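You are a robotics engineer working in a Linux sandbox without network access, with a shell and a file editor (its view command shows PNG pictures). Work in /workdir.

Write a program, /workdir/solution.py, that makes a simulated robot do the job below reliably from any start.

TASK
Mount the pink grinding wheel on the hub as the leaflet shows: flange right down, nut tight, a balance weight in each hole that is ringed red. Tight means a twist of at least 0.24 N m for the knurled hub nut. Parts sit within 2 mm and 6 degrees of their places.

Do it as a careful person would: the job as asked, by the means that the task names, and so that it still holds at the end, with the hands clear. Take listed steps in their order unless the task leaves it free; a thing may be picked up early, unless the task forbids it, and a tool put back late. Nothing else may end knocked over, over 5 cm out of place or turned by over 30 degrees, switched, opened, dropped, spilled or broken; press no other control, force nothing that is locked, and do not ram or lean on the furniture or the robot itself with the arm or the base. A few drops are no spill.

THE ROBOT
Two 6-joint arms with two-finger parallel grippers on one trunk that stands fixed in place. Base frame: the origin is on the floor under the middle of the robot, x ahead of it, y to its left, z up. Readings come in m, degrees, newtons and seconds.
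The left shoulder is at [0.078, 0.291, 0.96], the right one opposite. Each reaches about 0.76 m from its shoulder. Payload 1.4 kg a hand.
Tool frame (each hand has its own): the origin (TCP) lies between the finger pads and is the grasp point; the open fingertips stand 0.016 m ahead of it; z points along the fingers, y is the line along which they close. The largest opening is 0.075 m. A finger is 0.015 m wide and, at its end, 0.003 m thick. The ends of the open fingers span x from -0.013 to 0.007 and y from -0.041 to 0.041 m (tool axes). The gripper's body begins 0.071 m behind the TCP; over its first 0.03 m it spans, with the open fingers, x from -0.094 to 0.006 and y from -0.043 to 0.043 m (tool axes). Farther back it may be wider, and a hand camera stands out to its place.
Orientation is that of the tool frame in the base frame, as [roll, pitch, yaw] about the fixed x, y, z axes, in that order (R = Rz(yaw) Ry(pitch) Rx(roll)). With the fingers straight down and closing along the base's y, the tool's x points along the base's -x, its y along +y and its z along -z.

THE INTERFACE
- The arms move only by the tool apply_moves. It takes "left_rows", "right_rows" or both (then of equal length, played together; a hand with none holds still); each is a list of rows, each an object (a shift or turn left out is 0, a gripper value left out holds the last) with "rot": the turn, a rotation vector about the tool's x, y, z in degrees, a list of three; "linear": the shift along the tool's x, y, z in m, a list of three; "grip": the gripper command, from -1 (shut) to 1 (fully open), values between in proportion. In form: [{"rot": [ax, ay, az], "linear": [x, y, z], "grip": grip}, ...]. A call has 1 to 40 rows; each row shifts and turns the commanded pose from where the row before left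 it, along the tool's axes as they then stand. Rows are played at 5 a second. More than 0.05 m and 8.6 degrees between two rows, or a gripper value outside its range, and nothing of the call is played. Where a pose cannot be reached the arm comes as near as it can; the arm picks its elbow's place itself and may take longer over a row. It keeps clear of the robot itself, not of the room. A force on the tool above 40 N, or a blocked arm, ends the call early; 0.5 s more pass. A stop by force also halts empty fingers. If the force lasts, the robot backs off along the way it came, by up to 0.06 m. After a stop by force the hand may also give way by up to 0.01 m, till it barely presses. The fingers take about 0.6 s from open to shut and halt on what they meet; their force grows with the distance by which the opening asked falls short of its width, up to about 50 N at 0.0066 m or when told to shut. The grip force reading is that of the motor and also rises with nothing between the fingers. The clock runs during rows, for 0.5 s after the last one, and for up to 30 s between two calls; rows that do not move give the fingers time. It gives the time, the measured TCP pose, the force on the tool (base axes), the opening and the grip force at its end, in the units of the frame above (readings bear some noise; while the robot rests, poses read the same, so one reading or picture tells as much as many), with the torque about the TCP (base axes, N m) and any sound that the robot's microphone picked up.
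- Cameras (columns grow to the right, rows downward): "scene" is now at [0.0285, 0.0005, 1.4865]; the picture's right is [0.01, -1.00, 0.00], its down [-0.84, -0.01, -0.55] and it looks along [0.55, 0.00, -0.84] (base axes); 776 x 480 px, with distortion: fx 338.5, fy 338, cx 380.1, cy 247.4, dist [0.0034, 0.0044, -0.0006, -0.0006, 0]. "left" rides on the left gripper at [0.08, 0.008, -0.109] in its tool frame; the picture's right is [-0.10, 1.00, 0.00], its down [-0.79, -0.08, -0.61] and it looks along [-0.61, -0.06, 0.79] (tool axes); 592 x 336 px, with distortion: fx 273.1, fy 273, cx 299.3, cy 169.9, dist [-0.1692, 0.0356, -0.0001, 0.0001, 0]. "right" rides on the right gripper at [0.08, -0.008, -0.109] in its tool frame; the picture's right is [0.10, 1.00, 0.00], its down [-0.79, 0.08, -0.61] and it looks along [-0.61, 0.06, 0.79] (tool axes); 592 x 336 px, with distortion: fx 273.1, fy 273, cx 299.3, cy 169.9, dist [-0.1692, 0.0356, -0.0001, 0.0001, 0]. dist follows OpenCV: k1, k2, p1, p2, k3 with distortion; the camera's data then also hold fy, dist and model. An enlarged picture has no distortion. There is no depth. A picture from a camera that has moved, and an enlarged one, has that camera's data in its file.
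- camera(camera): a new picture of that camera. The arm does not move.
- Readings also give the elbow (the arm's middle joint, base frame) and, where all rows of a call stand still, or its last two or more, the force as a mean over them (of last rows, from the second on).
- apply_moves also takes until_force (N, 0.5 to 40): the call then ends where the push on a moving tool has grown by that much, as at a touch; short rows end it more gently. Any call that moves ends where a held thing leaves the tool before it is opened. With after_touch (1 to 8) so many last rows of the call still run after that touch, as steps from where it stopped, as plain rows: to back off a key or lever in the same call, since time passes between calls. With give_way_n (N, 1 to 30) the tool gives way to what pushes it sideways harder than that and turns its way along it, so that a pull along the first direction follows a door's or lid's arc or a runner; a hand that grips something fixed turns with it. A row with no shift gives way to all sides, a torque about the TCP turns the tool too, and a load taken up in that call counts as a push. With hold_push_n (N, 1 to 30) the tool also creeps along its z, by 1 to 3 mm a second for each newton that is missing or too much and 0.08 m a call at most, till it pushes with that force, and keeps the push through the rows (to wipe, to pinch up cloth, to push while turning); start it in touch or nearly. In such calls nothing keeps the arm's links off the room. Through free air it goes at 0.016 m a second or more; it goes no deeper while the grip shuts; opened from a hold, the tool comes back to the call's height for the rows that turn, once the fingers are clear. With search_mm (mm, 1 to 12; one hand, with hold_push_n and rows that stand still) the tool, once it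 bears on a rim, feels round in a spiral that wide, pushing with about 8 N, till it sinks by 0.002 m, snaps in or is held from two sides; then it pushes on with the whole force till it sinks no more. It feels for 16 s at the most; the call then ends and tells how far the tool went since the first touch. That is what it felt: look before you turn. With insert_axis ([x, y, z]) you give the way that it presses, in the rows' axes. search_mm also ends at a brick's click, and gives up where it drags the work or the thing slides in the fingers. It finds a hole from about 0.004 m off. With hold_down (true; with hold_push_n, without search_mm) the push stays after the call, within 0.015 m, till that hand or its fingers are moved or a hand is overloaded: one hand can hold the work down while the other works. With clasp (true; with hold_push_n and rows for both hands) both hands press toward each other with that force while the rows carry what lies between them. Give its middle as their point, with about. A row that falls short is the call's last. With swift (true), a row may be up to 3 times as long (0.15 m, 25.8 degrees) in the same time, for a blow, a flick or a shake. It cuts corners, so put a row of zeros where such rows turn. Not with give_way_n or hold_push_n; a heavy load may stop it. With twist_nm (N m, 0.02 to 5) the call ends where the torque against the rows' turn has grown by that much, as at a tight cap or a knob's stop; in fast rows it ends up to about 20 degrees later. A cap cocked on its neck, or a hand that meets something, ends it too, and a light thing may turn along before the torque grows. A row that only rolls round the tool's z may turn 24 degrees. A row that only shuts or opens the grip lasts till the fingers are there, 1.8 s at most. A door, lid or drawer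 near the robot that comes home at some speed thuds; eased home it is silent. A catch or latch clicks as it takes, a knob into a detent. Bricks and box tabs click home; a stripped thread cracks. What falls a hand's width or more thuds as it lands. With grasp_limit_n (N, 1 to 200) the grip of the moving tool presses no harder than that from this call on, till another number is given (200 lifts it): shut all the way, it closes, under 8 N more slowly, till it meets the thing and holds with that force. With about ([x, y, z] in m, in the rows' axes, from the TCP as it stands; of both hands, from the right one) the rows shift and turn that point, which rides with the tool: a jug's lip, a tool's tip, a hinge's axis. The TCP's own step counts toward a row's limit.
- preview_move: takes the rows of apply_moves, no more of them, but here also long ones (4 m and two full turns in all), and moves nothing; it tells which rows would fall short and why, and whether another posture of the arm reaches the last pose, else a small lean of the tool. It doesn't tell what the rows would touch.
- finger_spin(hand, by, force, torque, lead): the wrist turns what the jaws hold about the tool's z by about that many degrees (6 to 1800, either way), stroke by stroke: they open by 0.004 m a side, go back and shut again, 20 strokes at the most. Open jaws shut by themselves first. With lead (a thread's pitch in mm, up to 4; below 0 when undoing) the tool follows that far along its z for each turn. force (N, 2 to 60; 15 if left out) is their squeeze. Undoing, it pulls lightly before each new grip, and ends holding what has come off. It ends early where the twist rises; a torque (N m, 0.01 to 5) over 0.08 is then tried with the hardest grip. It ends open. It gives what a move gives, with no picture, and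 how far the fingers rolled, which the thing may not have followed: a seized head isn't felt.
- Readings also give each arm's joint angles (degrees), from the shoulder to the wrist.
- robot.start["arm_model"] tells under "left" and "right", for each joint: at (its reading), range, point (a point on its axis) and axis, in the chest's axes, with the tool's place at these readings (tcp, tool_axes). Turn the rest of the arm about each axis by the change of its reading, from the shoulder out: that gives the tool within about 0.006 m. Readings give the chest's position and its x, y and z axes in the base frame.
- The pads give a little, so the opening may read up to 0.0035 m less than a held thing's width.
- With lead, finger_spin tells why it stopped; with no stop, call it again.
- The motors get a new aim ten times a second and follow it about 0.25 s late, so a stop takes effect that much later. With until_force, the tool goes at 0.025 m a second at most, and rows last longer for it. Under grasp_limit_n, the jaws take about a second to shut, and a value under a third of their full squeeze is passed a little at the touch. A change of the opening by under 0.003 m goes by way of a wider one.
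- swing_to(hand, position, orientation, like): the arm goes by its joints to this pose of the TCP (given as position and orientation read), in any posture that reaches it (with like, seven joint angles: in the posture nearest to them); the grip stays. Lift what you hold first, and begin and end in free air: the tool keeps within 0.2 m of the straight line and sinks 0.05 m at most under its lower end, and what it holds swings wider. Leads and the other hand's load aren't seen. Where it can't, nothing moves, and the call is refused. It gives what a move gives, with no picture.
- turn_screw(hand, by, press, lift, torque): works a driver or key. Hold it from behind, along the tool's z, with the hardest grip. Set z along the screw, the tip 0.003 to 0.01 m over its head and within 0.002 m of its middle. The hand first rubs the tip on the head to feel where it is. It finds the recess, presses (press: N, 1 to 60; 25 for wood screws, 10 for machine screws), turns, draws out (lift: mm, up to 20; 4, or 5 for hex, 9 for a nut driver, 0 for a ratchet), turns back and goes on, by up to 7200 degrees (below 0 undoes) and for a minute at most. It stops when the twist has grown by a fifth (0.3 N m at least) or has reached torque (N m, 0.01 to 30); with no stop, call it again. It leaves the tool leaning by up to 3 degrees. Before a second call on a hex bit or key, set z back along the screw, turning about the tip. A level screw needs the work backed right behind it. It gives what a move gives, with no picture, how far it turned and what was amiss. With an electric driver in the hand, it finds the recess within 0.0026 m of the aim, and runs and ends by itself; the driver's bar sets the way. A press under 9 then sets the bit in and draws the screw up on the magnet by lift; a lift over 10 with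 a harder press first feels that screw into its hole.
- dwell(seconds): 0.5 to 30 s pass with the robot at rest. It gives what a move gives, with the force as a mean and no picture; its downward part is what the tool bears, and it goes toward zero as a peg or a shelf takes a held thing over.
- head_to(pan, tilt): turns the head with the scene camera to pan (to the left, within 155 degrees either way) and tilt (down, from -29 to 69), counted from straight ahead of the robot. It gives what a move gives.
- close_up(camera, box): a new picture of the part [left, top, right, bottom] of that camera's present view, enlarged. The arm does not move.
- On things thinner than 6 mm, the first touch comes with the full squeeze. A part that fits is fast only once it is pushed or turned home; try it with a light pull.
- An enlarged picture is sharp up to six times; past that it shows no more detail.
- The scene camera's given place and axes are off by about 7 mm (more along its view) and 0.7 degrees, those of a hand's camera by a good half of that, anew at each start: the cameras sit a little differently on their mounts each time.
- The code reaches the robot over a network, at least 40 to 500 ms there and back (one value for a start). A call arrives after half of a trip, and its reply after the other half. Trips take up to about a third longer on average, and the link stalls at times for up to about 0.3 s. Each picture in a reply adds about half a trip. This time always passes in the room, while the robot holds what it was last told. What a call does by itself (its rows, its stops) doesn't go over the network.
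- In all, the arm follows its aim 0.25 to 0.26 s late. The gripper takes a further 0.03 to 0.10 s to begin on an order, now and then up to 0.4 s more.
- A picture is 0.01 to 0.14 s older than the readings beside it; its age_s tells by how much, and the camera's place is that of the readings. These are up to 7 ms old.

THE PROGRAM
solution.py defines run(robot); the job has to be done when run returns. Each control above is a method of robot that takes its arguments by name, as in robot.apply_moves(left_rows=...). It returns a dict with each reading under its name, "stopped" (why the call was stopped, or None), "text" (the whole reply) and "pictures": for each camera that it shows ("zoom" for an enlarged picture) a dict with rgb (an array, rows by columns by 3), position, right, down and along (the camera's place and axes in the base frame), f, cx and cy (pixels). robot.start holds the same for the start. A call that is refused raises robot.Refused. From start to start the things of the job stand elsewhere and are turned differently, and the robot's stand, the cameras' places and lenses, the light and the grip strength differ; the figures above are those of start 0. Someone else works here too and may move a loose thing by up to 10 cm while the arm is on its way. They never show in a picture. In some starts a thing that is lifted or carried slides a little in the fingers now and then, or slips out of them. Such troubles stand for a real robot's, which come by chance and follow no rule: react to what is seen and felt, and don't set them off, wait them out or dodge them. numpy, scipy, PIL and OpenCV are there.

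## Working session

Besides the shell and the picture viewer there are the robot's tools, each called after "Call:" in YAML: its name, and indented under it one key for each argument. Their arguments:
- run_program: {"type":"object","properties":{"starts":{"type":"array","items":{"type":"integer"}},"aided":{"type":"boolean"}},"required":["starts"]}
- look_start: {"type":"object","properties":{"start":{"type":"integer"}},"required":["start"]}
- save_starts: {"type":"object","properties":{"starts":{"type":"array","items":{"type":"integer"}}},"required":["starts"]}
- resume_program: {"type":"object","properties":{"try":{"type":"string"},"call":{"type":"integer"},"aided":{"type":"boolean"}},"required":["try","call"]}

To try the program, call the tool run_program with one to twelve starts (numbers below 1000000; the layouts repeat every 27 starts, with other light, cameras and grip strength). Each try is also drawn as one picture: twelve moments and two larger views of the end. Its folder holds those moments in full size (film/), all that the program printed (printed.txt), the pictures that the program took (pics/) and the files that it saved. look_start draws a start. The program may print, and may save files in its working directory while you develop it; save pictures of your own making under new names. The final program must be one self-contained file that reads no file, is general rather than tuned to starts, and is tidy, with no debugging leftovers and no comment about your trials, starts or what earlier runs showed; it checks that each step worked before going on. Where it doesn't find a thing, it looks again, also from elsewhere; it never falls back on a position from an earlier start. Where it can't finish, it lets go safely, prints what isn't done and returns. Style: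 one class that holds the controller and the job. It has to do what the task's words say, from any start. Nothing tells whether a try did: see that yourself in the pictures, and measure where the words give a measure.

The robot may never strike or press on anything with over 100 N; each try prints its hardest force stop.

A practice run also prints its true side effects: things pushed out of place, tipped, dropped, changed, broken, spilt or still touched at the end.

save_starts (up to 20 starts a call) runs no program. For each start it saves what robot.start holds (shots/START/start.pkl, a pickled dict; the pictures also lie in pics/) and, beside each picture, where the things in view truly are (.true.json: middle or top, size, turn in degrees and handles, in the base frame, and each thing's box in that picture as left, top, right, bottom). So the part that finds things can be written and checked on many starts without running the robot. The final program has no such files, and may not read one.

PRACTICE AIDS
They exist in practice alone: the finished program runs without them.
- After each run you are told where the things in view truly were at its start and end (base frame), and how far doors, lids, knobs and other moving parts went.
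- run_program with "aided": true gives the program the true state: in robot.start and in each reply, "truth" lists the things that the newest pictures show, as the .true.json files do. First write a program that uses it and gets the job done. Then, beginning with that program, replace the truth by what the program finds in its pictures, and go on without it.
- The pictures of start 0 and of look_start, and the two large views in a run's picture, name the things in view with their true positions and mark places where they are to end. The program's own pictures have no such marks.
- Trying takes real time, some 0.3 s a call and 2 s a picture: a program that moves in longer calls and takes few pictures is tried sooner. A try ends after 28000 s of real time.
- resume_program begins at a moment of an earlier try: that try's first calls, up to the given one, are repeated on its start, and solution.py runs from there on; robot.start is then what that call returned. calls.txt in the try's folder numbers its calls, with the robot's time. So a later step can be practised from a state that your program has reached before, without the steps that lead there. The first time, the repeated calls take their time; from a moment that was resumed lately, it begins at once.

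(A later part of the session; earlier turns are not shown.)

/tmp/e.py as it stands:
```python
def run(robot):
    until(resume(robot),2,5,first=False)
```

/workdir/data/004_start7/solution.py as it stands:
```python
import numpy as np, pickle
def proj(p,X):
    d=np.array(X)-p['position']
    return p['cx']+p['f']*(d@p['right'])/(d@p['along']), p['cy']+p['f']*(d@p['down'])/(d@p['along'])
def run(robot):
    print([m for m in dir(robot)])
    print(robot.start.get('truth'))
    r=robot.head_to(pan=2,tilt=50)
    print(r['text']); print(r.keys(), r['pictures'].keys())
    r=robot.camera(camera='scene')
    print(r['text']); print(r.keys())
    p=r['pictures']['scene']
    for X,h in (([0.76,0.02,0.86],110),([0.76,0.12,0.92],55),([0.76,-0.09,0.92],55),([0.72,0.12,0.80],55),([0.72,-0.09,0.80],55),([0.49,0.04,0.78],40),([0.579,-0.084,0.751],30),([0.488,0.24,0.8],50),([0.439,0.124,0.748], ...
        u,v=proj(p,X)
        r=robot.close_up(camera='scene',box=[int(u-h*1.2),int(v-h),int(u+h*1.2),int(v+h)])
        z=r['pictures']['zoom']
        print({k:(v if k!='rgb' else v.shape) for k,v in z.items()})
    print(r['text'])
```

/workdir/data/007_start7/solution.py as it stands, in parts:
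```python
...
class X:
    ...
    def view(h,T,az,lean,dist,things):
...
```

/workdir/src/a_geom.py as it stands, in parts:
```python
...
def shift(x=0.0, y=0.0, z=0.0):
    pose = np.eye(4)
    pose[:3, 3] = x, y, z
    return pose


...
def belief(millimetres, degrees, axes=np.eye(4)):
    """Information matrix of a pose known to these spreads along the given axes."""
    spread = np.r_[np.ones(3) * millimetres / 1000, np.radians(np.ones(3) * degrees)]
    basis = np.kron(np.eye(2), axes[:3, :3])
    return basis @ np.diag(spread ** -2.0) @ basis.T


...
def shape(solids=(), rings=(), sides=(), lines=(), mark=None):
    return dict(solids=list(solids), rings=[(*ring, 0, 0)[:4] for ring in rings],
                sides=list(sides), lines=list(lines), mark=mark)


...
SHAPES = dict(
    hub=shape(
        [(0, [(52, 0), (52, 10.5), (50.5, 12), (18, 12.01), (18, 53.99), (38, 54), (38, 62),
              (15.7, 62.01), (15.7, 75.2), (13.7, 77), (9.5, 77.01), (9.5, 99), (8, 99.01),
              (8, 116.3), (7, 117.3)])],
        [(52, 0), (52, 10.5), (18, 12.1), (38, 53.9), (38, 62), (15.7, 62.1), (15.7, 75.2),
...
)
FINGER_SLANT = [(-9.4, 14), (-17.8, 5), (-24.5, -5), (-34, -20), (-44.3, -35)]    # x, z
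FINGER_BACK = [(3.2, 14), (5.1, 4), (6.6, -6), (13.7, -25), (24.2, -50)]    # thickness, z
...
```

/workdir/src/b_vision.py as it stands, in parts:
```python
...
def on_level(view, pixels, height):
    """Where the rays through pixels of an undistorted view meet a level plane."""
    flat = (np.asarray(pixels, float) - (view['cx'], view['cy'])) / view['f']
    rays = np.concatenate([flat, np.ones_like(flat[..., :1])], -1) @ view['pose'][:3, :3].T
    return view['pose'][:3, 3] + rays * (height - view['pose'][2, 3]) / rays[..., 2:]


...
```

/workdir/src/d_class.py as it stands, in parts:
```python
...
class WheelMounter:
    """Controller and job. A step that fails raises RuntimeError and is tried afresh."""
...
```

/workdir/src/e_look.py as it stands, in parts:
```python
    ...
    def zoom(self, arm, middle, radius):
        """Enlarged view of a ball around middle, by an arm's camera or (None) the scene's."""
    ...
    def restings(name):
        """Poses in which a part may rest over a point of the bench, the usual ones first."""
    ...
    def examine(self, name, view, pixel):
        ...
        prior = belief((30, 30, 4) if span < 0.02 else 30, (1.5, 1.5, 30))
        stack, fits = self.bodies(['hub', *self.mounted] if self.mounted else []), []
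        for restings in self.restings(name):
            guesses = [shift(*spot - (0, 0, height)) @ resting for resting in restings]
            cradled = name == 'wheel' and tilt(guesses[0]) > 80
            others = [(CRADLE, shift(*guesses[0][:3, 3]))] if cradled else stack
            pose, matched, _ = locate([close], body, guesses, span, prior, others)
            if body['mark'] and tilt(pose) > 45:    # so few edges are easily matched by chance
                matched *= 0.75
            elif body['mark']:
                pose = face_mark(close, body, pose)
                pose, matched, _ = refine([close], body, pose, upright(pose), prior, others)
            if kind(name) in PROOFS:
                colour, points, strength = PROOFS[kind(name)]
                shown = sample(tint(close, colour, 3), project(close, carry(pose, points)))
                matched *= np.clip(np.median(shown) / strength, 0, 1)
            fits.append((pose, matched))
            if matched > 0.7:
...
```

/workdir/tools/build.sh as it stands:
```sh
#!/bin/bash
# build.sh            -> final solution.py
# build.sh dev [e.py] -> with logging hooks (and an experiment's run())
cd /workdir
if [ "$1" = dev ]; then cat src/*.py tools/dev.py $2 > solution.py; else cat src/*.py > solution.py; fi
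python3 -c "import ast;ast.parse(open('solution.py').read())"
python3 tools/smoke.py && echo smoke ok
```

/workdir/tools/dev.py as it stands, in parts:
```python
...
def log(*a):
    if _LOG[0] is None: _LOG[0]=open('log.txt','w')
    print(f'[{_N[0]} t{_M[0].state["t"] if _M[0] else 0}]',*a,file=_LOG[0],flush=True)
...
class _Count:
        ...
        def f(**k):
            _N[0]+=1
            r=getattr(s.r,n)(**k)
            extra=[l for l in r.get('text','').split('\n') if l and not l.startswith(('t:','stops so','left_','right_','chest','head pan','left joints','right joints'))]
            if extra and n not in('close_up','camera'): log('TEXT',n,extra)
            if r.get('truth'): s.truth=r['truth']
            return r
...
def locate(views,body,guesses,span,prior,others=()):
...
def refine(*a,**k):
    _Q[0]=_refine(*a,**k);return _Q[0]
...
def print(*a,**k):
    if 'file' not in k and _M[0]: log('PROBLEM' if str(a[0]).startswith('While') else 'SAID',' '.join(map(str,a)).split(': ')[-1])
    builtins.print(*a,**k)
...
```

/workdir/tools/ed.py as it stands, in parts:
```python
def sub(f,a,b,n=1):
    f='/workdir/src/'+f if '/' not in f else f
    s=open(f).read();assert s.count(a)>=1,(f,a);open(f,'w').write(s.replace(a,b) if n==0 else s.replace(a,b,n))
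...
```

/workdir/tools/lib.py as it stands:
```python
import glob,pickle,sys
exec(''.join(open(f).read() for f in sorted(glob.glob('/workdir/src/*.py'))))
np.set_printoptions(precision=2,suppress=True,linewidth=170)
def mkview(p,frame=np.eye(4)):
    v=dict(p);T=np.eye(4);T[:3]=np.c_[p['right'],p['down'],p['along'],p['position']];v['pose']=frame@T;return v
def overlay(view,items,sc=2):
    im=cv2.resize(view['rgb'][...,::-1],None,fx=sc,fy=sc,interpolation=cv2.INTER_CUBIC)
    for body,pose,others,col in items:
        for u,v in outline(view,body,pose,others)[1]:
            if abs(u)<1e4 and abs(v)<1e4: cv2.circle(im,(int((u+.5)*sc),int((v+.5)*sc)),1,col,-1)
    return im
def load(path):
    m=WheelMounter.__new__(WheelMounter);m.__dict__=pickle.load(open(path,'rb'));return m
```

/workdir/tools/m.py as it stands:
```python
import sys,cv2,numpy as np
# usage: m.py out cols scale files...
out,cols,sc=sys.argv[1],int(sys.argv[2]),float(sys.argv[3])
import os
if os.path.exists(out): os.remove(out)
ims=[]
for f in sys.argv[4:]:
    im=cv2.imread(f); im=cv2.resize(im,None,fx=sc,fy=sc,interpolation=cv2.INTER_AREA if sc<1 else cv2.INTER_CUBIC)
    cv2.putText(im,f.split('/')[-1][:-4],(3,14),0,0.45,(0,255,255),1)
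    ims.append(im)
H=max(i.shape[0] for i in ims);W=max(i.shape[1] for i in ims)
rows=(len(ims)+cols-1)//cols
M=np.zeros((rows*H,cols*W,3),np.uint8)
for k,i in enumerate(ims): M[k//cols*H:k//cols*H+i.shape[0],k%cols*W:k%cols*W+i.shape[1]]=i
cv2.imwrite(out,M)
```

Call:
resume_program:
  try: "077_start12"
  call: 154

```text
start 12: the program ran to its end; ended at 267 s after 85 calls; force stops 0; side effects: none; picture: runs/079_start12/film.png
truly, at the start (base frame, m): pink grinding wheel middle [0.561, 0.197, 0.814], turned -106.0 degrees; wheel flange middle [0.542, -0.151, 0.751], turned 163.0 degrees; balance weight middle [0.336, -0.059, 0.751], turned 176.0 degrees; balance weight middle [0.42, -0.224, 0.751], turned 115.0 degrees; knurled hub nut middle [0.329, -0.037, 0.748], turned -75.0 degrees; small beech block middle [0.442, -0.16, 0.751], turned -90.0 degrees; wheel cradle middle [0.561, 0.197, 0.762], turned -106.0 degrees
truly, at the end (base frame, m): pink grinding wheel middle [0.502, 0.05, 0.81], turned -155.0 degrees; wheel flange middle [0.544, 0.113, 0.778], turned 169.0 degrees; balance weight middle [0.336, -0.059, 0.751], turned 176.0 degrees; balance weight middle [0.42, -0.224, 0.751], turned 115.0 degrees; knurled hub nut middle [0.329, -0.037, 0.748], turned -75.0 degrees
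['wheel']
```

```bash
cd /workdir && grep -v "tap \|follow \|dip \|work_in" runs/079_start12/log.txt | grep -v "q 0\.[0-3]" | cut -c1-170 | head -30; python tools/m.py /tmp/m.png 2 1 $(ls runs/079_start12/fit*flange.jpg | sed -n '7,10p')
```

```text
[154 t197.8] RESUMED /workdir/data/cp/s12_154.pkl 0.268999999999994
[154 t197.8] SURVEY []
[160 t200.7]   fit flange q 0.45 d [-24.2  -3.    5.8  -0.    0.1   1. ] at [476.9  56.8 840.7] tilt 0.5
[168 t200.7]   fit flange q 0.82 d [ 56.9 -37.4  -0.5  -2.5   2.9  79.8] at [ 814.9 -201.   774.7] tilt 93.5
[169 t200.7]   fit nut q 0.82 d [4.3 1.  0.6 0.3 0.4 0.3] at [327.3 -27.3 737.9] tilt 0.5
[170 t200.7]   fit weight q 0.68 d [ 1.9 -0.2 -0.7  0.7 -0.3 -0. ] at [335.1 -49.4 736.6] tilt 0.8
[170 t200.7]   fit weight q 0.44 d [  3.2   2.8  -0.4   0.    0.3 -12.6] at [322.4 -46.4 742.9] tilt 90.3
[171 t200.7]   fit weight q 0.65 d [ 1.7 -1.1 -1.4  0.4 -0.4 -0.4] at [ 419.7 -214.4  735.9] tilt 0.6
[171 t200.7] PROBLEM there is no safe way to grip the flange
[171 t200.7] SURVEY []
[177 t215.6]   fit flange q 0.46 d [-24.2  -3.    5.7  -0.    0.    2.3] at [476.9  56.8 840.7] tilt 0.5
[185 t215.6]   fit flange q 0.81 d [ 55.  -37.   -0.   -2.5   2.9  79.8] at [ 813.  -200.6  775.3] tilt 93.5
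[186 t215.6]   fit nut q 0.81 d [ 4.1 -1.3  1.1  0.2  0.2 -0. ] at [327.1 -27.3 738.4] tilt 0.3
[187 t215.6]   fit weight q 0.70 d [ 1.9 -0.1 -0.8  0.8 -0.3  0. ] at [335.2 -49.4 736.5] tilt 0.9
[187 t215.6]   fit weight q 0.45 d [  3.3   2.8  -0.6   0.    0.3 -12.9] at [322.5 -46.4 742.7] tilt 90.3
[188 t215.6]   fit weight q 0.65 d [ 1.7 -1.1 -1.4  0.4 -0.4 -0.5] at [ 419.7 -214.4  735.9] tilt 0.6
[188 t215.6] PROBLEM there is no safe way to grip the flange
[188 t215.6] SURVEY []
[194 t229.6]   fit flange q 0.46 d [-24.2  -3.    5.8  -0.    0.1   1. ] at [476.9  56.8 840.7] tilt 0.5
[202 t229.6]   fit flange q 0.82 d [ 56.8 -37.4  -0.4  -2.5   2.9  79.8] at [ 814.7 -201.   774.9] tilt 93.5
[203 t229.6]   fit nut q 0.81 d [ 3.  -1.2  1.   0.2  0.2  0. ] at [327.2 -27.3 738.3] tilt 0.3
[204 t229.6]   fit weight q 0.71 d [ 1.9 -0.2 -0.8  0.7 -0.4 -0.2] at [335.2 -49.4 736.5] tilt 0.8
[205 t229.6]   fit weight q 0.69 d [ 2.9 -1.3 -1.3  0.4 -0.4 -0.3] at [ 419.6 -214.3  736. ] tilt 0.5
[205 t229.6] PROBLEM there is no safe way to grip the flange
[205 t229.6] SURVEY []
[211 t243.8]   fit flange q 0.46 d [-24.3  -3.    5.8  -0.    0.1   2.3] at [476.9  56.8 840.7] tilt 0.5
[219 t243.8]   fit flange q 0.81 d [ 57.1 -37.4  -0.5  -2.5   2.9  79.8] at [ 815.1 -201.   774.7] tilt 93.5
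[220 t243.8]   fit nut q 0.81 d [ 2.9 -1.2  1.2  0.2  0.2  0.1] at [327.1 -27.3 738.5] tilt 0.3
[221 t243.8]   fit weight q 0.67 d [ 1.9 -0.2 -0.8  0.7 -0.3  0.6] at [335.1 -49.4 736.5] tilt 0.7
[221 t243.8]   fit weight q 0.42 d [  3.3   2.9  -0.6   0.    0.3 -12.9] at [322.5 -46.4 742.7] tilt 90.3
```

View /tmp/m.png

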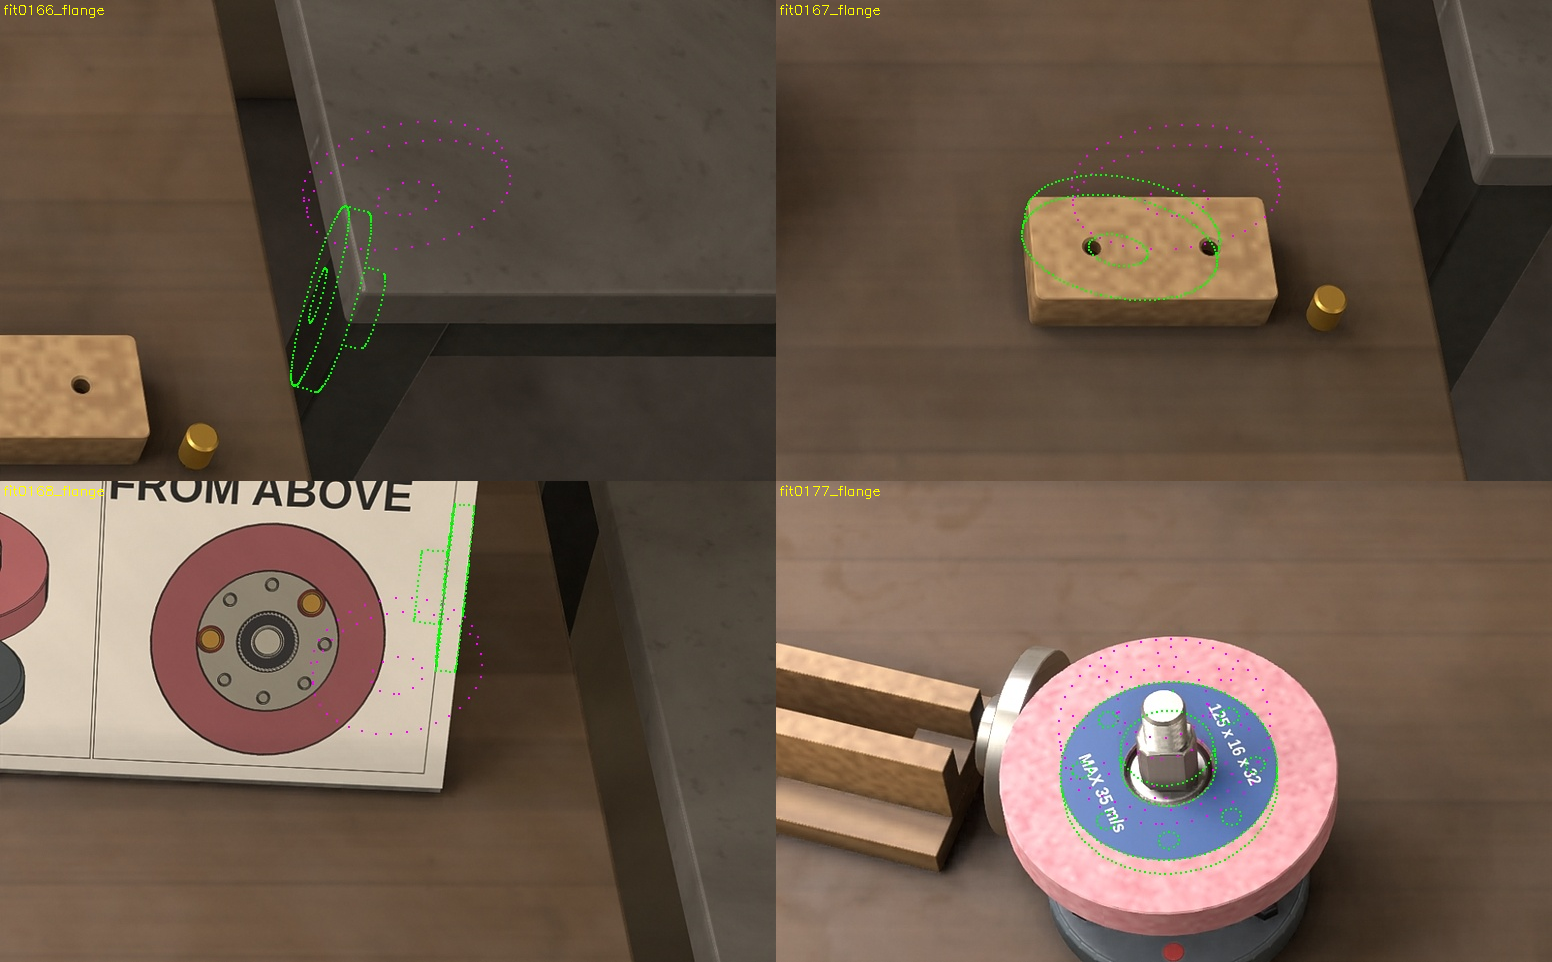

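```bash
cd /workdir && ls runs/079_start12/pics | head -12; cat runs/079_start12/pics/$(ls runs/079_start12/pics | grep json | sed -n 5p); head -20 runs/079_start12/calls.txt | cut -c1-150; ls runs/077_start9/pics | wc -l; ls runs/077_start9/pics | head -20; grep -c "close_up" runs/077_start9/calls.txt
```

```text
179_zoom.json
179_zoom.png
183_scene.json
183_scene.png
184_zoom.json
184_zoom.png
185_zoom.json
185_zoom.png
186_zoom.json
186_zoom.png
187_zoom.json
187_zoom.png
{"position": [0.0307, -0.0001, 1.4889], "right": [-0.001, -1.0, 0.0], "down": [-0.8192, 0.0008, -0.5735], "along": [0.5735, -0.0006, -0.8192], "f": 2229.4, "cx": 283.1, "cy": -256.2, "age_s": 0.133}1 4.4 s apply_moves
2 5.3 s swing_to
3 9.3 s apply_moves
4 10.2 s swing_to
5 11.4 s head_to
6 11.5 s camera
7 11.7 s close_up
8 12.1 s close_up
9 12.5 s close_up
10 12.8 s close_up
11 13.4 s close_up
12 14.0 s close_up
13 14.4 s close_up
14 14.8 s close_up
15 15.1 s close_up
16 16.3 s apply_moves
17 21.2 s apply_moves
18 21.4 s close_up
19 21.6 s close_up
20 22.2 s close_up
382
000_left.json
000_left.png
000_right.json
000_right.png
000_scene.json
000_scene.png
008_scene.json
008_scene.png
009_zoom.json
009_zoom.png
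010_zoom.json
010_zoom.png
011_zoom.json
011_zoom.png
012_zoom.json
012_zoom.png
013_zoom.json
013_zoom.png
014_zoom.json
014_zoom.png
182
```

```bash
cd /workdir && cat > /tmp/core.py <<'EOF'
exec(open('tools/lib.py').read())
import re,json,collections
from PIL import Image
F=SHAPES['flange']
CORE=shape(F['solids'],[(11.5,-0.05),(15.9,22.05)],[(16.5,10.4,21.4)])
def pics(run):
    calls=[l.split() for l in open(run+'/calls.txt')]
    zs=[int(c[0]) for c in calls if c[-1]=='close_up']
    fs=sorted(glob.glob(run+'/pics/*zoom.json'),key=lambda f:int(f.split('/')[-1].split('_')[0]))
    return dict(zip(zs[::-1],fs[::-1]))
seen=set()
for run in sorted(glob.glob('runs/07[5-9]_*')):
    try: P=pics(run)
    except Exception as e: continue
    d=collections.defaultdict(list);ins=set();insurvey=False
    for l in open(run+'/log.txt'):
        if 'SURVEY' in l: insurvey=True
        if 'PICK' in l or 'CALIBRATE' in l or 'SCREW' in l: insurvey=False
        m=re.match(r'\[(\d+) .*fit flange q ([\d.]+).* at \[(.*)\] tilt ([\d.]+)',l)
        if m and insurvey: d[int(m[1])].append((float(m[2]),float(m[4]),np.array(m[3].split(),float)/1000))
        m=re.match(r'\[(\d+) .*INSPECT',l)
        if m: ins.add(int(m[1]))
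    for n,v in d.items():
        if n in ins or len(v)<2 or n not in P: continue
        j=json.load(open(P[n]));key=(run[-2:],tuple(np.round(j['position'],1)),round(j['cx']/40),round(j['cy']/40))
        if key in seen: continue
        seen.add(key)
        j['rgb']=np.array(Image.open(P[n][:-4]+'png').convert('RGB'));view=mkview(j)
        h,w=j['rgb'].shape[:2];spot=on_level(view,(w/2,h/2),.75)-(0,0,.01)
        out=[];items=[]
        for k,r in enumerate(WheelMounter.restings('flange')):
            pose,q,_=locate([view],F,[shift(*spot)@x for x in r],.04,belief(30,(1.5,1.5,30)))
            c=refine([view],CORE,pose,pose,belief(.1,.1),(),[3])[1]
            out.append((q,c));items.append(pose)
        if max(out[1][0],out[2][0])>.5:
            print(run[5:],n,'hand' if w<700 else 'scene',np.array(out).ravel(),flush=True)
            k=1+(out[2][0]>out[1][0])
            cv2.imwrite(f'/tmp/c_{run[5:]}_{n}.jpg',cv2.resize(overlay(view,[(F,items[k],(),(0,255,0))],1),(388,240)))
EOF
rm -f /tmp/c_*; time python /tmp/core.py
```

```text
075_start160 182 hand [0.25 0.07 0.25 0.07 0.58 0.32]
075_start160 204 hand [0.36 0.3  0.43 0.12 0.55 0.59]
075_start160 211 hand [0.41 0.44 0.36 0.28 0.66 0.15]
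075_start160 219 hand [0.3  0.15 0.42 0.2  0.5  0.15]
076_start11 73 scene [0.41 0.04 0.66 0.3  0.19 0.32]
076_start12 69 scene [0.64 0.64 0.61 0.23 0.34 0.34]
076_start16 74 scene [0.36 0.23 0.54 0.25 0.45 0.24]
076_start16 172 scene [0.35 0.56 0.29 0.3  0.7  0.43]
076_start16 177 scene [0.23 0.18 0.24 0.05 0.73 0.44]
076_start16 206 scene [0.56 0.56 0.54 0.27 0.32 0.22]
076_start16 280 scene [0.56 0.59 0.57 0.23 0.29 0.33]
076_start4 79 scene [0.51 0.07 0.86 0.4  0.24 0.16]
076_start7 205 scene [0.69 0.6  0.64 0.35 0.23 0.27]
077_start12 70 scene [0.24 0.14 0.19 0.1  0.7  0.63]
077_start12 72 scene [0.25 0.29 0.22 0.08 0.81 0.41]
077_start12 159 scene [0.25 0.22 0.28 0.16 0.5  0.32]
077_start12 370 hand [0.34 0.13 0.35 0.47 0.51 0.32]
077_start13 66 scene [0.46 0.05 0.78 0.32 0.5  0.19]
077_start16 74 scene [0.48 0.03 0.83 0.43 0.48 0.11]
077_start18 75 scene [0.44 0.04 0.71 0.22 0.19 0.25]
077_start20 70 scene [0.51 0.02 0.84 0.27 0.42 0.25]
077_start20 193 hand [0.23 0.2  0.32 0.39 0.53 0.15]
077_start20 194 hand [0.22 0.19 0.26 0.09 0.55 0.13]
077_start20 211 hand [0.29 0.3  0.24 0.24 0.57 0.35]
077_start20 212 hand [0.26 0.18 0.26 0.12 0.54 0.27]
077_start20 215 hand [0.16 0.14 0.23 0.16 0.55 0.35]
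077_start20 252 hand [0.26 0.25 0.31 0.43 0.55 0.22]
077_start20 254 hand [0.23 0.08 0.29 0.12 0.53 0.11]
077_start22 75 scene [0.4  0.   0.7  0.38 0.19 0.36]
077_start24 104 scene [0.37 0.08 0.73 0.38 0.19 0.36]
077_start26 70 scene [0.11 0.11 0.12 0.04 0.64 0.77]
077_start26 166 scene [0.14 0.09 0.15 0.04 0.64 0.78]
077_start26 399 scene [0.08 0.02 0.12 0.05 0.53 0.  ]
077_start3 64 scene [0.15 0.16 0.17 0.14 0.72 0.75]
077_start3 65 scene [0.19 0.12 0.17 0.15 0.71 0.73]
077_start3 66 scene [0.18 0.14 0.18 0.   0.7  0.74]
077_start3 69 scene [0.21 0.11 0.18 0.13 0.69 0.73]
077_start3 205 scene [0.47 0.03 0.77 0.19 0.31 0.58]
077_start3 346 scene [0.49 0.03 0.8  0.21 0.21 0.34]
077_start7 68 scene [0.47 0.04 0.77 0.23 0.51 0.3 ]
077_start7 192 scene [0.7  0.62 0.61 0.18 0.28 0.27]
077_start9 71 scene [0.52 0.04 0.83 0.22 0.37 0.24]
077_start9 152 scene [0.5  0.06 0.8  0.22 0.33 0.24]
077_start9 171 scene [0.52 0.07 0.83 0.18 0.53 0.33]
078_start26 203 scene [0.7  0.41 0.78 0.37 0.31 0.27]
real	2m54.006s
user	2m52.475s
sys	0m0.890s
```

```bash
cd /workdir && python tools/m.py /tmp/m.png 4 1 /tmp/c_075_start160_{204,211}.jpg /tmp/c_076_start16_{172,177}.jpg /tmp/c_077_start12_{70,72,159}.jpg /tmp/c_077_start26_{70,399}.jpg /tmp/c_077_start3_{64,205}.jpg /tmp/c_077_start9_71.jpg
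```

```text
(no output)
```

View /tmp/m.png

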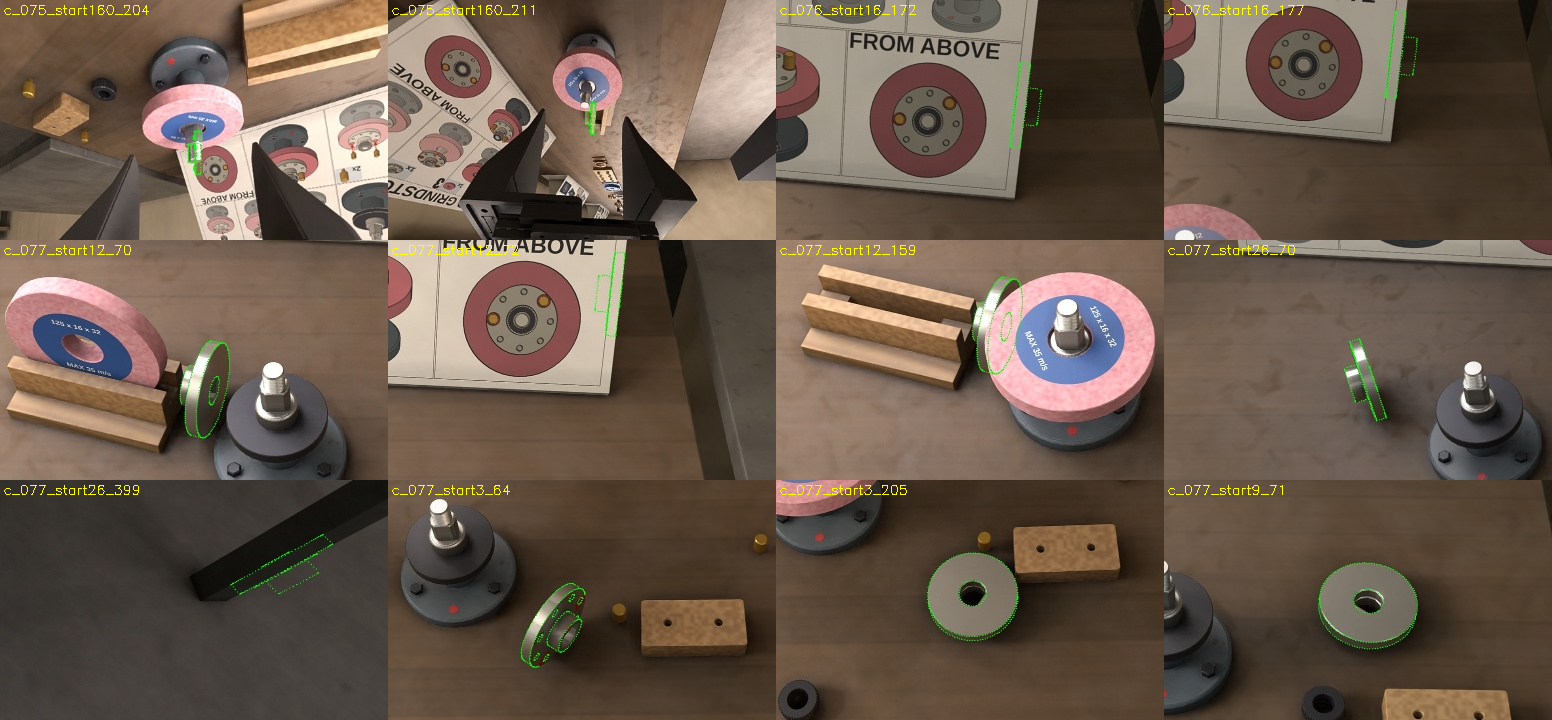

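```bash
cd /workdir && cat > /tmp/ed3.py <<'EOF'
exec(open('tools/ed.py').read())
sub('e_look.py',"""                matched *= 0.75
""","""                matched *= 0 if mere_lines(close, pose, others) else 0.75
""")
s=open('src/b_vision.py').read().rstrip('\n')
s+='''


def mere_lines(view, pose, others):
    """Whether what looks like the flange seen edge on lacks the boss."""
    ray = (view['pose'] - pose)[:3, 3]
    _, matched, _ = refine([view], BOSS, pose, pose, belief(0.1, 0.1), others, [3])
    return abs(ray @ pose[:3, 2]) < 0.2 * norm(ray) and matched < 0.45
'''
open('src/b_vision.py','w').write(s)
sub('a_geom.py',"FINGER_SLANT =","BOSS = shape(SHAPES['flange']['solids'], [(15.9, 22.05)], [(16.5, 10.4, 21.4)])\nFINGER_SLANT =")
EOF
tail -c 200 src/b_vision.py | od -c | tail -3; python /tmp/ed3.py; head -3 src/c_arm.py; sed -i 's/^CORE=.*/CORE=BOSS/; s/            out.append((q,c));/            ray=(view["pose"]-pose)[:3,3];out.append((q,c,abs(ray@pose[:3,2])\/norm(ray)));/; s/if max(out\[1\]\[0\],out\[2\]\[0\])>.5:/if out[2][0]>.5:/; s/np.array(out).ravel()/np.array(out)[2]/' /tmp/core.py; python /tmp/core.py
```

```text
0000260   e   w   ,       e   d   g   e   ,       o   t   h   e   r   s
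0000300   )   .   a   l   l   (   )  \n
0000310

# ---------------------------------------------------------------- arm geometry
# Joints, in degrees: swing, shoulder, elbow, wrist pitch, wrist yaw, roll.
075_start160 182 hand [0.58 0.   0.62]
075_start160 204 hand [0.55 0.59 0.08]
075_start160 211 hand [0.66 0.15 0.03]
075_start160 219 hand [0.5  0.   0.64]
076_start16 172 scene [0.7  0.   0.01]
076_start16 177 scene [0.73 0.   0.01]
077_start12 70 scene [0.7  0.68 0.27]
077_start12 72 scene [0.81 0.   0.01]
077_start12 159 scene [0.5  0.63 0.29]
077_start12 370 hand [0.51 0.   0.94]
077_start20 193 hand [0.53 0.   0.75]
077_start20 194 hand [0.55 0.   0.75]
077_start20 211 hand [0.57 0.   0.57]
077_start20 212 hand [0.54 0.   0.57]
077_start20 215 hand [0.55 0.35 0.04]
077_start20 252 hand [0.55 0.   0.75]
077_start20 254 hand [0.53 0.   0.75]
077_start26 70 scene [0.64 0.57 0.01]
077_start26 166 scene [0.64 0.62 0.01]
077_start26 399 scene [0.53 0.   0.  ]
077_start3 64 scene [0.72 0.75 0.33]
077_start3 65 scene [0.71 0.73 0.32]
077_start3 66 scene [0.7  0.74 0.33]
077_start3 69 scene [0.69 0.73 0.33]
077_start7 68 scene [0.51 0.   0.73]
077_start9 171 scene [0.53 0.   0.72]
```

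```bash
cd /workdir && awk 'length>100' src/*; tools/build.sh dev /tmp/e.py
```

```text
smoke ok
```

Call:
resume_program:
  try: "077_start3"
  call: 56

```text
start 3: the program ran to its end; ended at 368 s after 256 calls; force stops 0; side effects: none; picture: runs/080_start3/film.png
truly, at the start (base frame, m): pink grinding wheel middle [0.438, 0.369, 0.814], turned -112.0 degrees; wheel flange middle [0.492, -0.018, 0.751], turned -120.0 degrees; balance weight middle [0.405, 0.004, 0.751], turned 131.0 degrees; balance weight middle [0.475, -0.126, 0.751], turned 36.0 degrees; knurled hub nut middle [0.267, 0.153, 0.748], turned -83.0 degrees; wheel cradle middle [0.438, 0.369, 0.762], turned -112.0 degrees; small beech block middle [0.392, -0.06, 0.751], turned -90.0 degrees; leaflet middle [0.669, 0.239, 0.873], turned -91.0 degrees
truly, at the end (base frame, m): pink grinding wheel middle [0.452, 0.15, 0.81], turned -170.0 degrees; wheel flange middle [0.452, 0.15, 0.829], turned -89.0 degrees; balance weight middle [0.405, 0.004, 0.751], turned 131.0 degrees; balance weight middle [0.475, -0.126, 0.751], turned 36.0 degrees; knurled hub nut middle [0.267, 0.153, 0.748], turned -83.0 degrees; wheel cradle middle [0.438, 0.369, 0.762], turned -112.0 degrees
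['wheel', 'flange']
```

```bash
cd /workdir && tools/build.sh dev && tail -5 solution.py && cp -r src backup/src_081; df -h /workdir | tail -1
```

```text
smoke ok
            m.pick(arm,"flange","flange",grasp,.02);m.lift(arm,m.bench+.07);m.travel(arm,m.nearest_joints(arm,shift(z=.06)@end@grasp));m.straight(arm,end@grasp);m.release(arm);m.park(arm);break
        except RuntimeError as p:
            log('HARNESS',p);m.let_go(arm);m.survey()
            if 'flange' not in m.poses or tilt(m.poses['flange'])>45: break
    _cp(m,'capsized')
/dev/vda        252G   23G   59G  28% /
```

Call:
run_program:
  starts: [162,163,164,165,166,167,168,169,170,171,172,173]

```text
start 162: the program ran to its end; ended at 839 s after 577 calls; force stops 0; side effects: none; picture: runs/081_start162/film.png
truly, at the start (base frame, m): pink grinding wheel middle [0.454, 0.209, 0.814], turned -65.0 degrees; wheel flange middle [0.591, -0.06, 0.751], turned 71.0 degrees; balance weight middle [0.373, -0.084, 0.751], turned -16.0 degrees; balance weight middle [0.503, -0.178, 0.751], turned -109.0 degrees; knurled hub nut middle [0.41, 0.051, 0.748], turned -154.0 degrees; wheel cradle middle [0.454, 0.209, 0.762], turned -65.0 degrees; small beech block middle [0.442, -0.16, 0.751], turned -90.0 degrees
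truly, at the end (base frame, m): pink grinding wheel middle [0.502, 0.05, 0.81], turned -69.0 degrees; wheel flange middle [0.502, 0.05, 0.829], turned -90.0 degrees; balance weight middle [0.524, 0.028, 0.832], turned -178.0 degrees; balance weight middle [0.502, 0.08, 0.832], turned -131.0 degrees; knurled hub nut middle [0.502, 0.05, 0.848], turned -178.0 degrees
The nut took a twist of 0.53 N m.
While mounting the first weight: the first weight is not where it was.
Done: wheel, flange, nut and both weights are mounted.

start 163: the program ran to its end; ended at 921 s after 417 calls; force stops 0; side effects: none; picture: runs/081_start163/film.png
truly, at the start (base frame, m): pink grinding wheel middle [0.529, 0.329, 0.814], turned -122.0 degrees; wheel flange middle [0.65, -0.072, 0.751], turned 147.0 degrees; balance weight middle [0.439, -0.05, 0.751], turned -106.0 degrees; balance weight middle [0.398, -0.09, 0.751], turned -165.0 degrees; knurled hub nut middle [0.415, 0.093, 0.748], turned -73.0 degrees; wheel cradle middle [0.529, 0.329, 0.762], turned -122.0 degrees; small beech block middle [0.492, -0.06, 0.751], turned -90.0 degrees
truly, at the end (base frame, m): pink grinding wheel middle [0.528, 0.331, 0.814], turned -121.0 degrees; wheel flange middle [0.65, -0.072, 0.751], turned 147.0 degrees; balance weight middle [0.439, -0.05, 0.751], turned -106.0 degrees; balance weight middle [0.398, -0.09, 0.751], turned -165.0 degrees; knurled hub nut middle [0.415, 0.093, 0.748], turned -73.0 degrees
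While mounting the wheel: the wheel slipped out of the fingers.
While mounting the wheel: the wheel is nowhere to be seen.
While mounting the wheel: the wheel is nowhere to be seen.
While mounting the wheel: the wheel is nowhere to be seen.
While mounting the wheel: the wheel is nowhere to be seen.
While mounting the wheel: the wheel is nowhere to be seen.
While mounting the wheel: the wheel is nowhere to be seen.
While mounting the wheel: the wheel is nowhere to be seen.
Not done: mounting the wheel, the flange, the nut, the first weight, the second weight.

start 164: the program ran to its end; ended at 1228 s after 710 calls; force stops 0; side effects: none; picture: runs/081_start164/film.png
truly, at the start (base frame, m): pink grinding wheel middle [0.46, 0.215, 0.814], turned -103.0 degrees; wheel flange middle [0.678, 0.025, 0.751], turned -43.0 degrees; balance weight middle [0.444, -0.148, 0.751], turned 89.0 degrees; balance weight middle [0.562, -0.193, 0.751], turned 48.0 degrees; knurled hub nut middle [0.441, -0.007, 0.748], turned 57.0 degrees; wheel cradle middle [0.46, 0.215, 0.762], turned -103.0 degrees; small beech block middle [0.492, -0.11, 0.751], turned -90.0 degrees
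truly, at the end (base frame, m): pink grinding wheel middle [0.552, 0.1, 0.81], turned 143.0 degrees; wheel flange middle [0.552, 0.1, 0.829], turned -90.0 degrees; balance weight middle [0.552, 0.131, 0.832], turned 27.0 degrees; balance weight middle [0.573, 0.078, 0.832], turned 15.0 degrees; knurled hub nut middle [0.552, 0.1, 0.848], turned 56.0 degrees
The nut took a twist of 0.51 N m.
While mounting the second weight: the second weight is not where it was.
Done: wheel, flange, nut and both weights are mounted.

start 165: the program ran to its end; ended at 938 s after 546 calls; force stops 0; side effects: none; picture: runs/081_start165/film.png
truly, at the start (base frame, m): pink grinding wheel middle [0.438, 0.369, 0.814], turned -112.0 degrees; wheel flange middle [0.492, -0.018, 0.751], turned -120.0 degrees; balance weight middle [0.405, 0.004, 0.751], turned 131.0 degrees; balance weight middle [0.475, -0.126, 0.751], turned 36.0 degrees; knurled hub nut middle [0.267, 0.153, 0.748], turned -83.0 degrees; wheel cradle middle [0.438, 0.369, 0.762], turned -112.0 degrees; small beech block middle [0.392, -0.06, 0.751], turned -90.0 degrees; leaflet middle [0.669, 0.239, 0.873], turned -91.0 degrees
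truly, at the end (base frame, m): pink grinding wheel middle [0.452, 0.15, 0.81], turned 116.0 degrees; wheel flange middle [0.452, 0.15, 0.829], turned -90.0 degrees; balance weight middle [0.474, 0.129, 0.832], turned 160.0 degrees; balance weight middle [0.452, 0.181, 0.832], turned -1.0 degrees; knurled hub nut middle [0.452, 0.15, 0.848], turned -91.0 degrees; wheel cradle middle [0.439, 0.369, 0.762], turned -112.0 degrees
The nut took a twist of 0.52 N m.
Done: wheel, flange, nut and both weights are mounted.

start 166: the program ran to its end; ended at 883 s after 648 calls; force stops 0; side effects: none; picture: runs/081_start166/film.png
truly, at the start (base frame, m): pink grinding wheel middle [0.414, 0.164, 0.814], turned -63.0 degrees; wheel flange middle [0.55, -0.066, 0.751], turned -21.0 degrees; balance weight middle [0.386, -0.036, 0.751], turned 40.0 degrees; balance weight middle [0.376, -0.179, 0.751], turned -165.0 degrees; knurled hub nut middle [0.362, 0.021, 0.748], turned -31.0 degrees; small beech block middle [0.442, -0.16, 0.751], turned -90.0 degrees; wheel cradle middle [0.414, 0.164, 0.762], turned -63.0 degrees
truly, at the end (base frame, m): pink grinding wheel middle [0.502, 0.05, 0.81], turned 104.0 degrees; wheel flange middle [0.502, 0.05, 0.829], turned -89.0 degrees; balance weight middle [0.501, 0.081, 0.832], turned 1.0 degrees; balance weight middle [0.524, 0.029, 0.832], turned -156.0 degrees; knurled hub nut middle [0.502, 0.05, 0.848], turned -9.0 degrees
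While mounting the wheel: the wheel slipped out of the fingers.
While mounting the flange: the flange is not where it was.
The nut took a twist of 0.85 N m.
Done: wheel, flange, nut and both weights are mounted.

start 167: the program ran to its end; ended at 770 s after 513 calls; force stops 0; side effects: none; picture: runs/081_start167/film.png
truly, at the start (base frame, m): pink grinding wheel middle [0.606, 0.159, 0.814], turned -73.0 degrees; wheel flange middle [0.539, -0.114, 0.751], turned -28.0 degrees; balance weight middle [0.371, -0.088, 0.751], turned 144.0 degrees; balance weight middle [0.373, -0.127, 0.751], turned -151.0 degrees; knurled hub nut middle [0.44, -0.014, 0.748], turned -127.0 degrees; small beech block middle [0.442, -0.16, 0.751], turned -90.0 degrees; wheel cradle middle [0.606, 0.159, 0.762], turned -73.0 degrees
truly, at the end (base frame, m): pink grinding wheel middle [0.502, 0.05, 0.81], turned -23.0 degrees; wheel flange middle [0.502, 0.05, 0.829], turned -90.0 degrees; balance weight middle [0.502, 0.081, 0.832], turned 114.0 degrees; balance weight middle [0.524, 0.028, 0.832], turned -120.0 degrees; knurled hub nut middle [0.502, 0.05, 0.848], turned -135.0 degrees
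The nut took a twist of 0.63 N m.
Done: wheel, flange, nut and both weights are mounted.

start 168: the program ran to its end; ended at 874 s after 553 calls; force stops 0; side effects: none; picture: runs/081_start168/film.png
truly, at the start (base frame, m): pink grinding wheel middle [0.538, 0.259, 0.814], turned -76.0 degrees; wheel flange middle [0.597, -0.054, 0.751], turned -71.0 degrees; balance weight middle [0.434, -0.084, 0.751], turned -133.0 degrees; balance weight middle [0.518, -0.189, 0.751], turned -72.0 degrees; knurled hub nut middle [0.375, 0.043, 0.748], turned -162.0 degrees; small beech block middle [0.442, -0.16, 0.751], turned -90.0 degrees; wheel cradle middle [0.538, 0.259, 0.762], turned -76.0 degrees
truly, at the end (base frame, m): pink grinding wheel middle [0.502, 0.05, 0.81], turned 67.0 degrees; wheel flange middle [0.502, 0.05, 0.829], turned -90.0 degrees; balance weight middle [0.502, 0.081, 0.832], turned -43.0 degrees; balance weight middle [0.524, 0.028, 0.832], turned -42.0 degrees; knurled hub nut middle [0.502, 0.05, 0.848], turned -169.0 degrees
The nut took a twist of 0.42 N m.
While mounting the first weight: the first weight is not where it was.
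Done: wheel, flange, nut and both weights are mounted.

start 169: the program ran to its end; ended at 929 s after 518 calls; force stops 0; side effects: none; picture: runs/081_start169/film.png
truly, at the start (base frame, m): pink grinding wheel middle [0.488, 0.24, 0.814], turned -64.0 degrees; wheel flange middle [0.579, -0.084, 0.751], turned -170.0 degrees; balance weight middle [0.385, -0.164, 0.751], turned 35.0 degrees; balance weight middle [0.457, -0.226, 0.751], turned 114.0 degrees; knurled hub nut middle [0.439, 0.124, 0.748], turned -27.0 degrees; wheel cradle middle [0.488, 0.24, 0.762], turned -64.0 degrees; small beech block middle [0.442, -0.16, 0.751], turned -90.0 degrees
truly, at the end (base frame, m): pink grinding wheel middle [0.502, 0.05, 0.81], turned -63.0 degrees; wheel flange middle [0.502, 0.05, 0.829], turned -89.0 degrees; balance weight middle [0.502, 0.081, 0.832], turned -9.0 degrees; balance weight middle [0.524, 0.029, 0.832], turned 93.0 degrees; knurled hub nut middle [0.502, 0.05, 0.848], turned -58.0 degrees
While mounting the flange: the flange is not where it was.
The nut took a twist of 0.46 N m.
Done: wheel, flange, nut and both weights are mounted.

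start 170: the program ran to its end; ended at 881 s after 613 calls; force stops 0; side effects: none; picture: runs/081_start170/film.png
truly, at the start (base frame, m): pink grinding wheel middle [0.508, 0.186, 0.814], turned -109.0 degrees; wheel flange middle [0.615, -0.057, 0.751], turned 117.0 degrees; balance weight middle [0.415, -0.136, 0.751], turned -158.0 degrees; balance weight middle [0.518, -0.234, 0.751], turned 179.0 degrees; knurled hub nut middle [0.475, -0.122, 0.748], turned 109.0 degrees; small beech block middle [0.442, -0.21, 0.751], turned -90.0 degrees; wheel cradle middle [0.508, 0.186, 0.762], turned -109.0 degrees
truly, at the end (base frame, m): pink grinding wheel middle [0.502, 0.0, 0.81], turned -146.0 degrees; wheel flange middle [0.502, 0.0, 0.829], turned -90.0 degrees; balance weight middle [0.502, 0.031, 0.832], turned 171.0 degrees; balance weight middle [0.524, -0.021, 0.832], turned -150.0 degrees; knurled hub nut middle [0.502, 0.0, 0.848], turned 111.0 degrees
The nut took a twist of 0.39 N m.
Done: wheel, flange, nut and both weights are mounted.

start 171: the program ran to its end; ended at 1042 s after 614 calls; force stops 0; side effects: none; picture: runs/081_start171/film.png
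truly, at the start (base frame, m): pink grinding wheel middle [0.529, 0.245, 0.814], turned -116.0 degrees; wheel flange middle [0.596, -0.147, 0.751], turned 77.0 degrees; balance weight middle [0.36, -0.128, 0.751], turned 48.0 degrees; balance weight middle [0.382, -0.191, 0.751], turned -119.0 degrees; knurled hub nut middle [0.454, -0.071, 0.748], turned -172.0 degrees; small beech block middle [0.442, -0.16, 0.751], turned -90.0 degrees; wheel cradle middle [0.529, 0.245, 0.762], turned -116.0 degrees
truly, at the end (base frame, m): pink grinding wheel middle [0.502, 0.05, 0.81], turned 125.0 degrees; wheel flange middle [0.502, 0.05, 0.829], turned -91.0 degrees; balance weight middle [0.503, 0.08, 0.832], turned 22.0 degrees; balance weight middle [0.523, 0.028, 0.832], turned -86.0 degrees; knurled hub nut middle [0.502, 0.05, 0.848], turned 166.0 degrees
The nut took a twist of 0.41 N m.
Done: wheel, flange, nut and both weights are mounted.

start 172: the program ran to its end; ended at 1103 s after 663 calls; force stops 0; side effects: none; picture: runs/081_start172/film.png
truly, at the start (base frame, m): pink grinding wheel middle [0.549, 0.112, 0.814], turned -50.0 degrees; wheel flange middle [0.56, -0.177, 0.751], turned 122.0 degrees; balance weight middle [0.451, -0.181, 0.751], turned -179.0 degrees; balance weight middle [0.504, -0.302, 0.751], turned -17.0 degrees; knurled hub nut middle [0.352, -0.051, 0.748], turned 42.0 degrees; small beech block middle [0.442, -0.26, 0.751], turned -90.0 degrees; wheel cradle middle [0.549, 0.112, 0.762], turned -50.0 degrees
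truly, at the end (base frame, m): pink grinding wheel middle [0.502, -0.05, 0.81], turned -45.0 degrees; wheel flange middle [0.502, -0.05, 0.829], turned -91.0 degrees; balance weight middle [0.502, -0.019, 0.832], turned 164.0 degrees; balance weight middle [0.523, -0.072, 0.832], turned 59.0 degrees; knurled hub nut middle [0.502, -0.05, 0.848], turned -3.0 degrees
While mounting the wheel: the wheel slipped out of the fingers.
While mounting the wheel: the wheel slipped out of the fingers.
The nut took a twist of 0.39 N m.
Done: wheel, flange, nut and both weights are mounted.

start 173: the program ran to its end; ended at 966 s after 591 calls; force stops 0; side effects: none; picture: runs/081_start173/film.png
truly, at the start (base frame, m): pink grinding wheel middle [0.539, 0.359, 0.814], turned -54.0 degrees; wheel flange middle [0.559, 0.076, 0.751], turned -132.0 degrees; balance weight middle [0.311, -0.031, 0.751], turned 158.0 degrees; balance weight middle [0.323, -0.108, 0.751], turned 103.0 degrees; knurled hub nut middle [0.388, 0.025, 0.748], turned -146.0 degrees; small beech block middle [0.392, -0.06, 0.751], turned -90.0 degrees; wheel cradle middle [0.539, 0.359, 0.762], turned -54.0 degrees
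truly, at the end (base frame, m): pink grinding wheel middle [0.452, 0.15, 0.81], turned -44.0 degrees; wheel flange middle [0.452, 0.15, 0.829], turned -90.0 degrees; balance weight middle [0.474, 0.129, 0.832], turned 136.0 degrees; balance weight middle [0.452, 0.181, 0.832], turned 80.0 degrees; knurled hub nut middle [0.452, 0.15, 0.848], turned -132.0 degrees
The nut took a twist of 0.48 N m.
Done: wheel, flange, nut and both weights are mounted.
```

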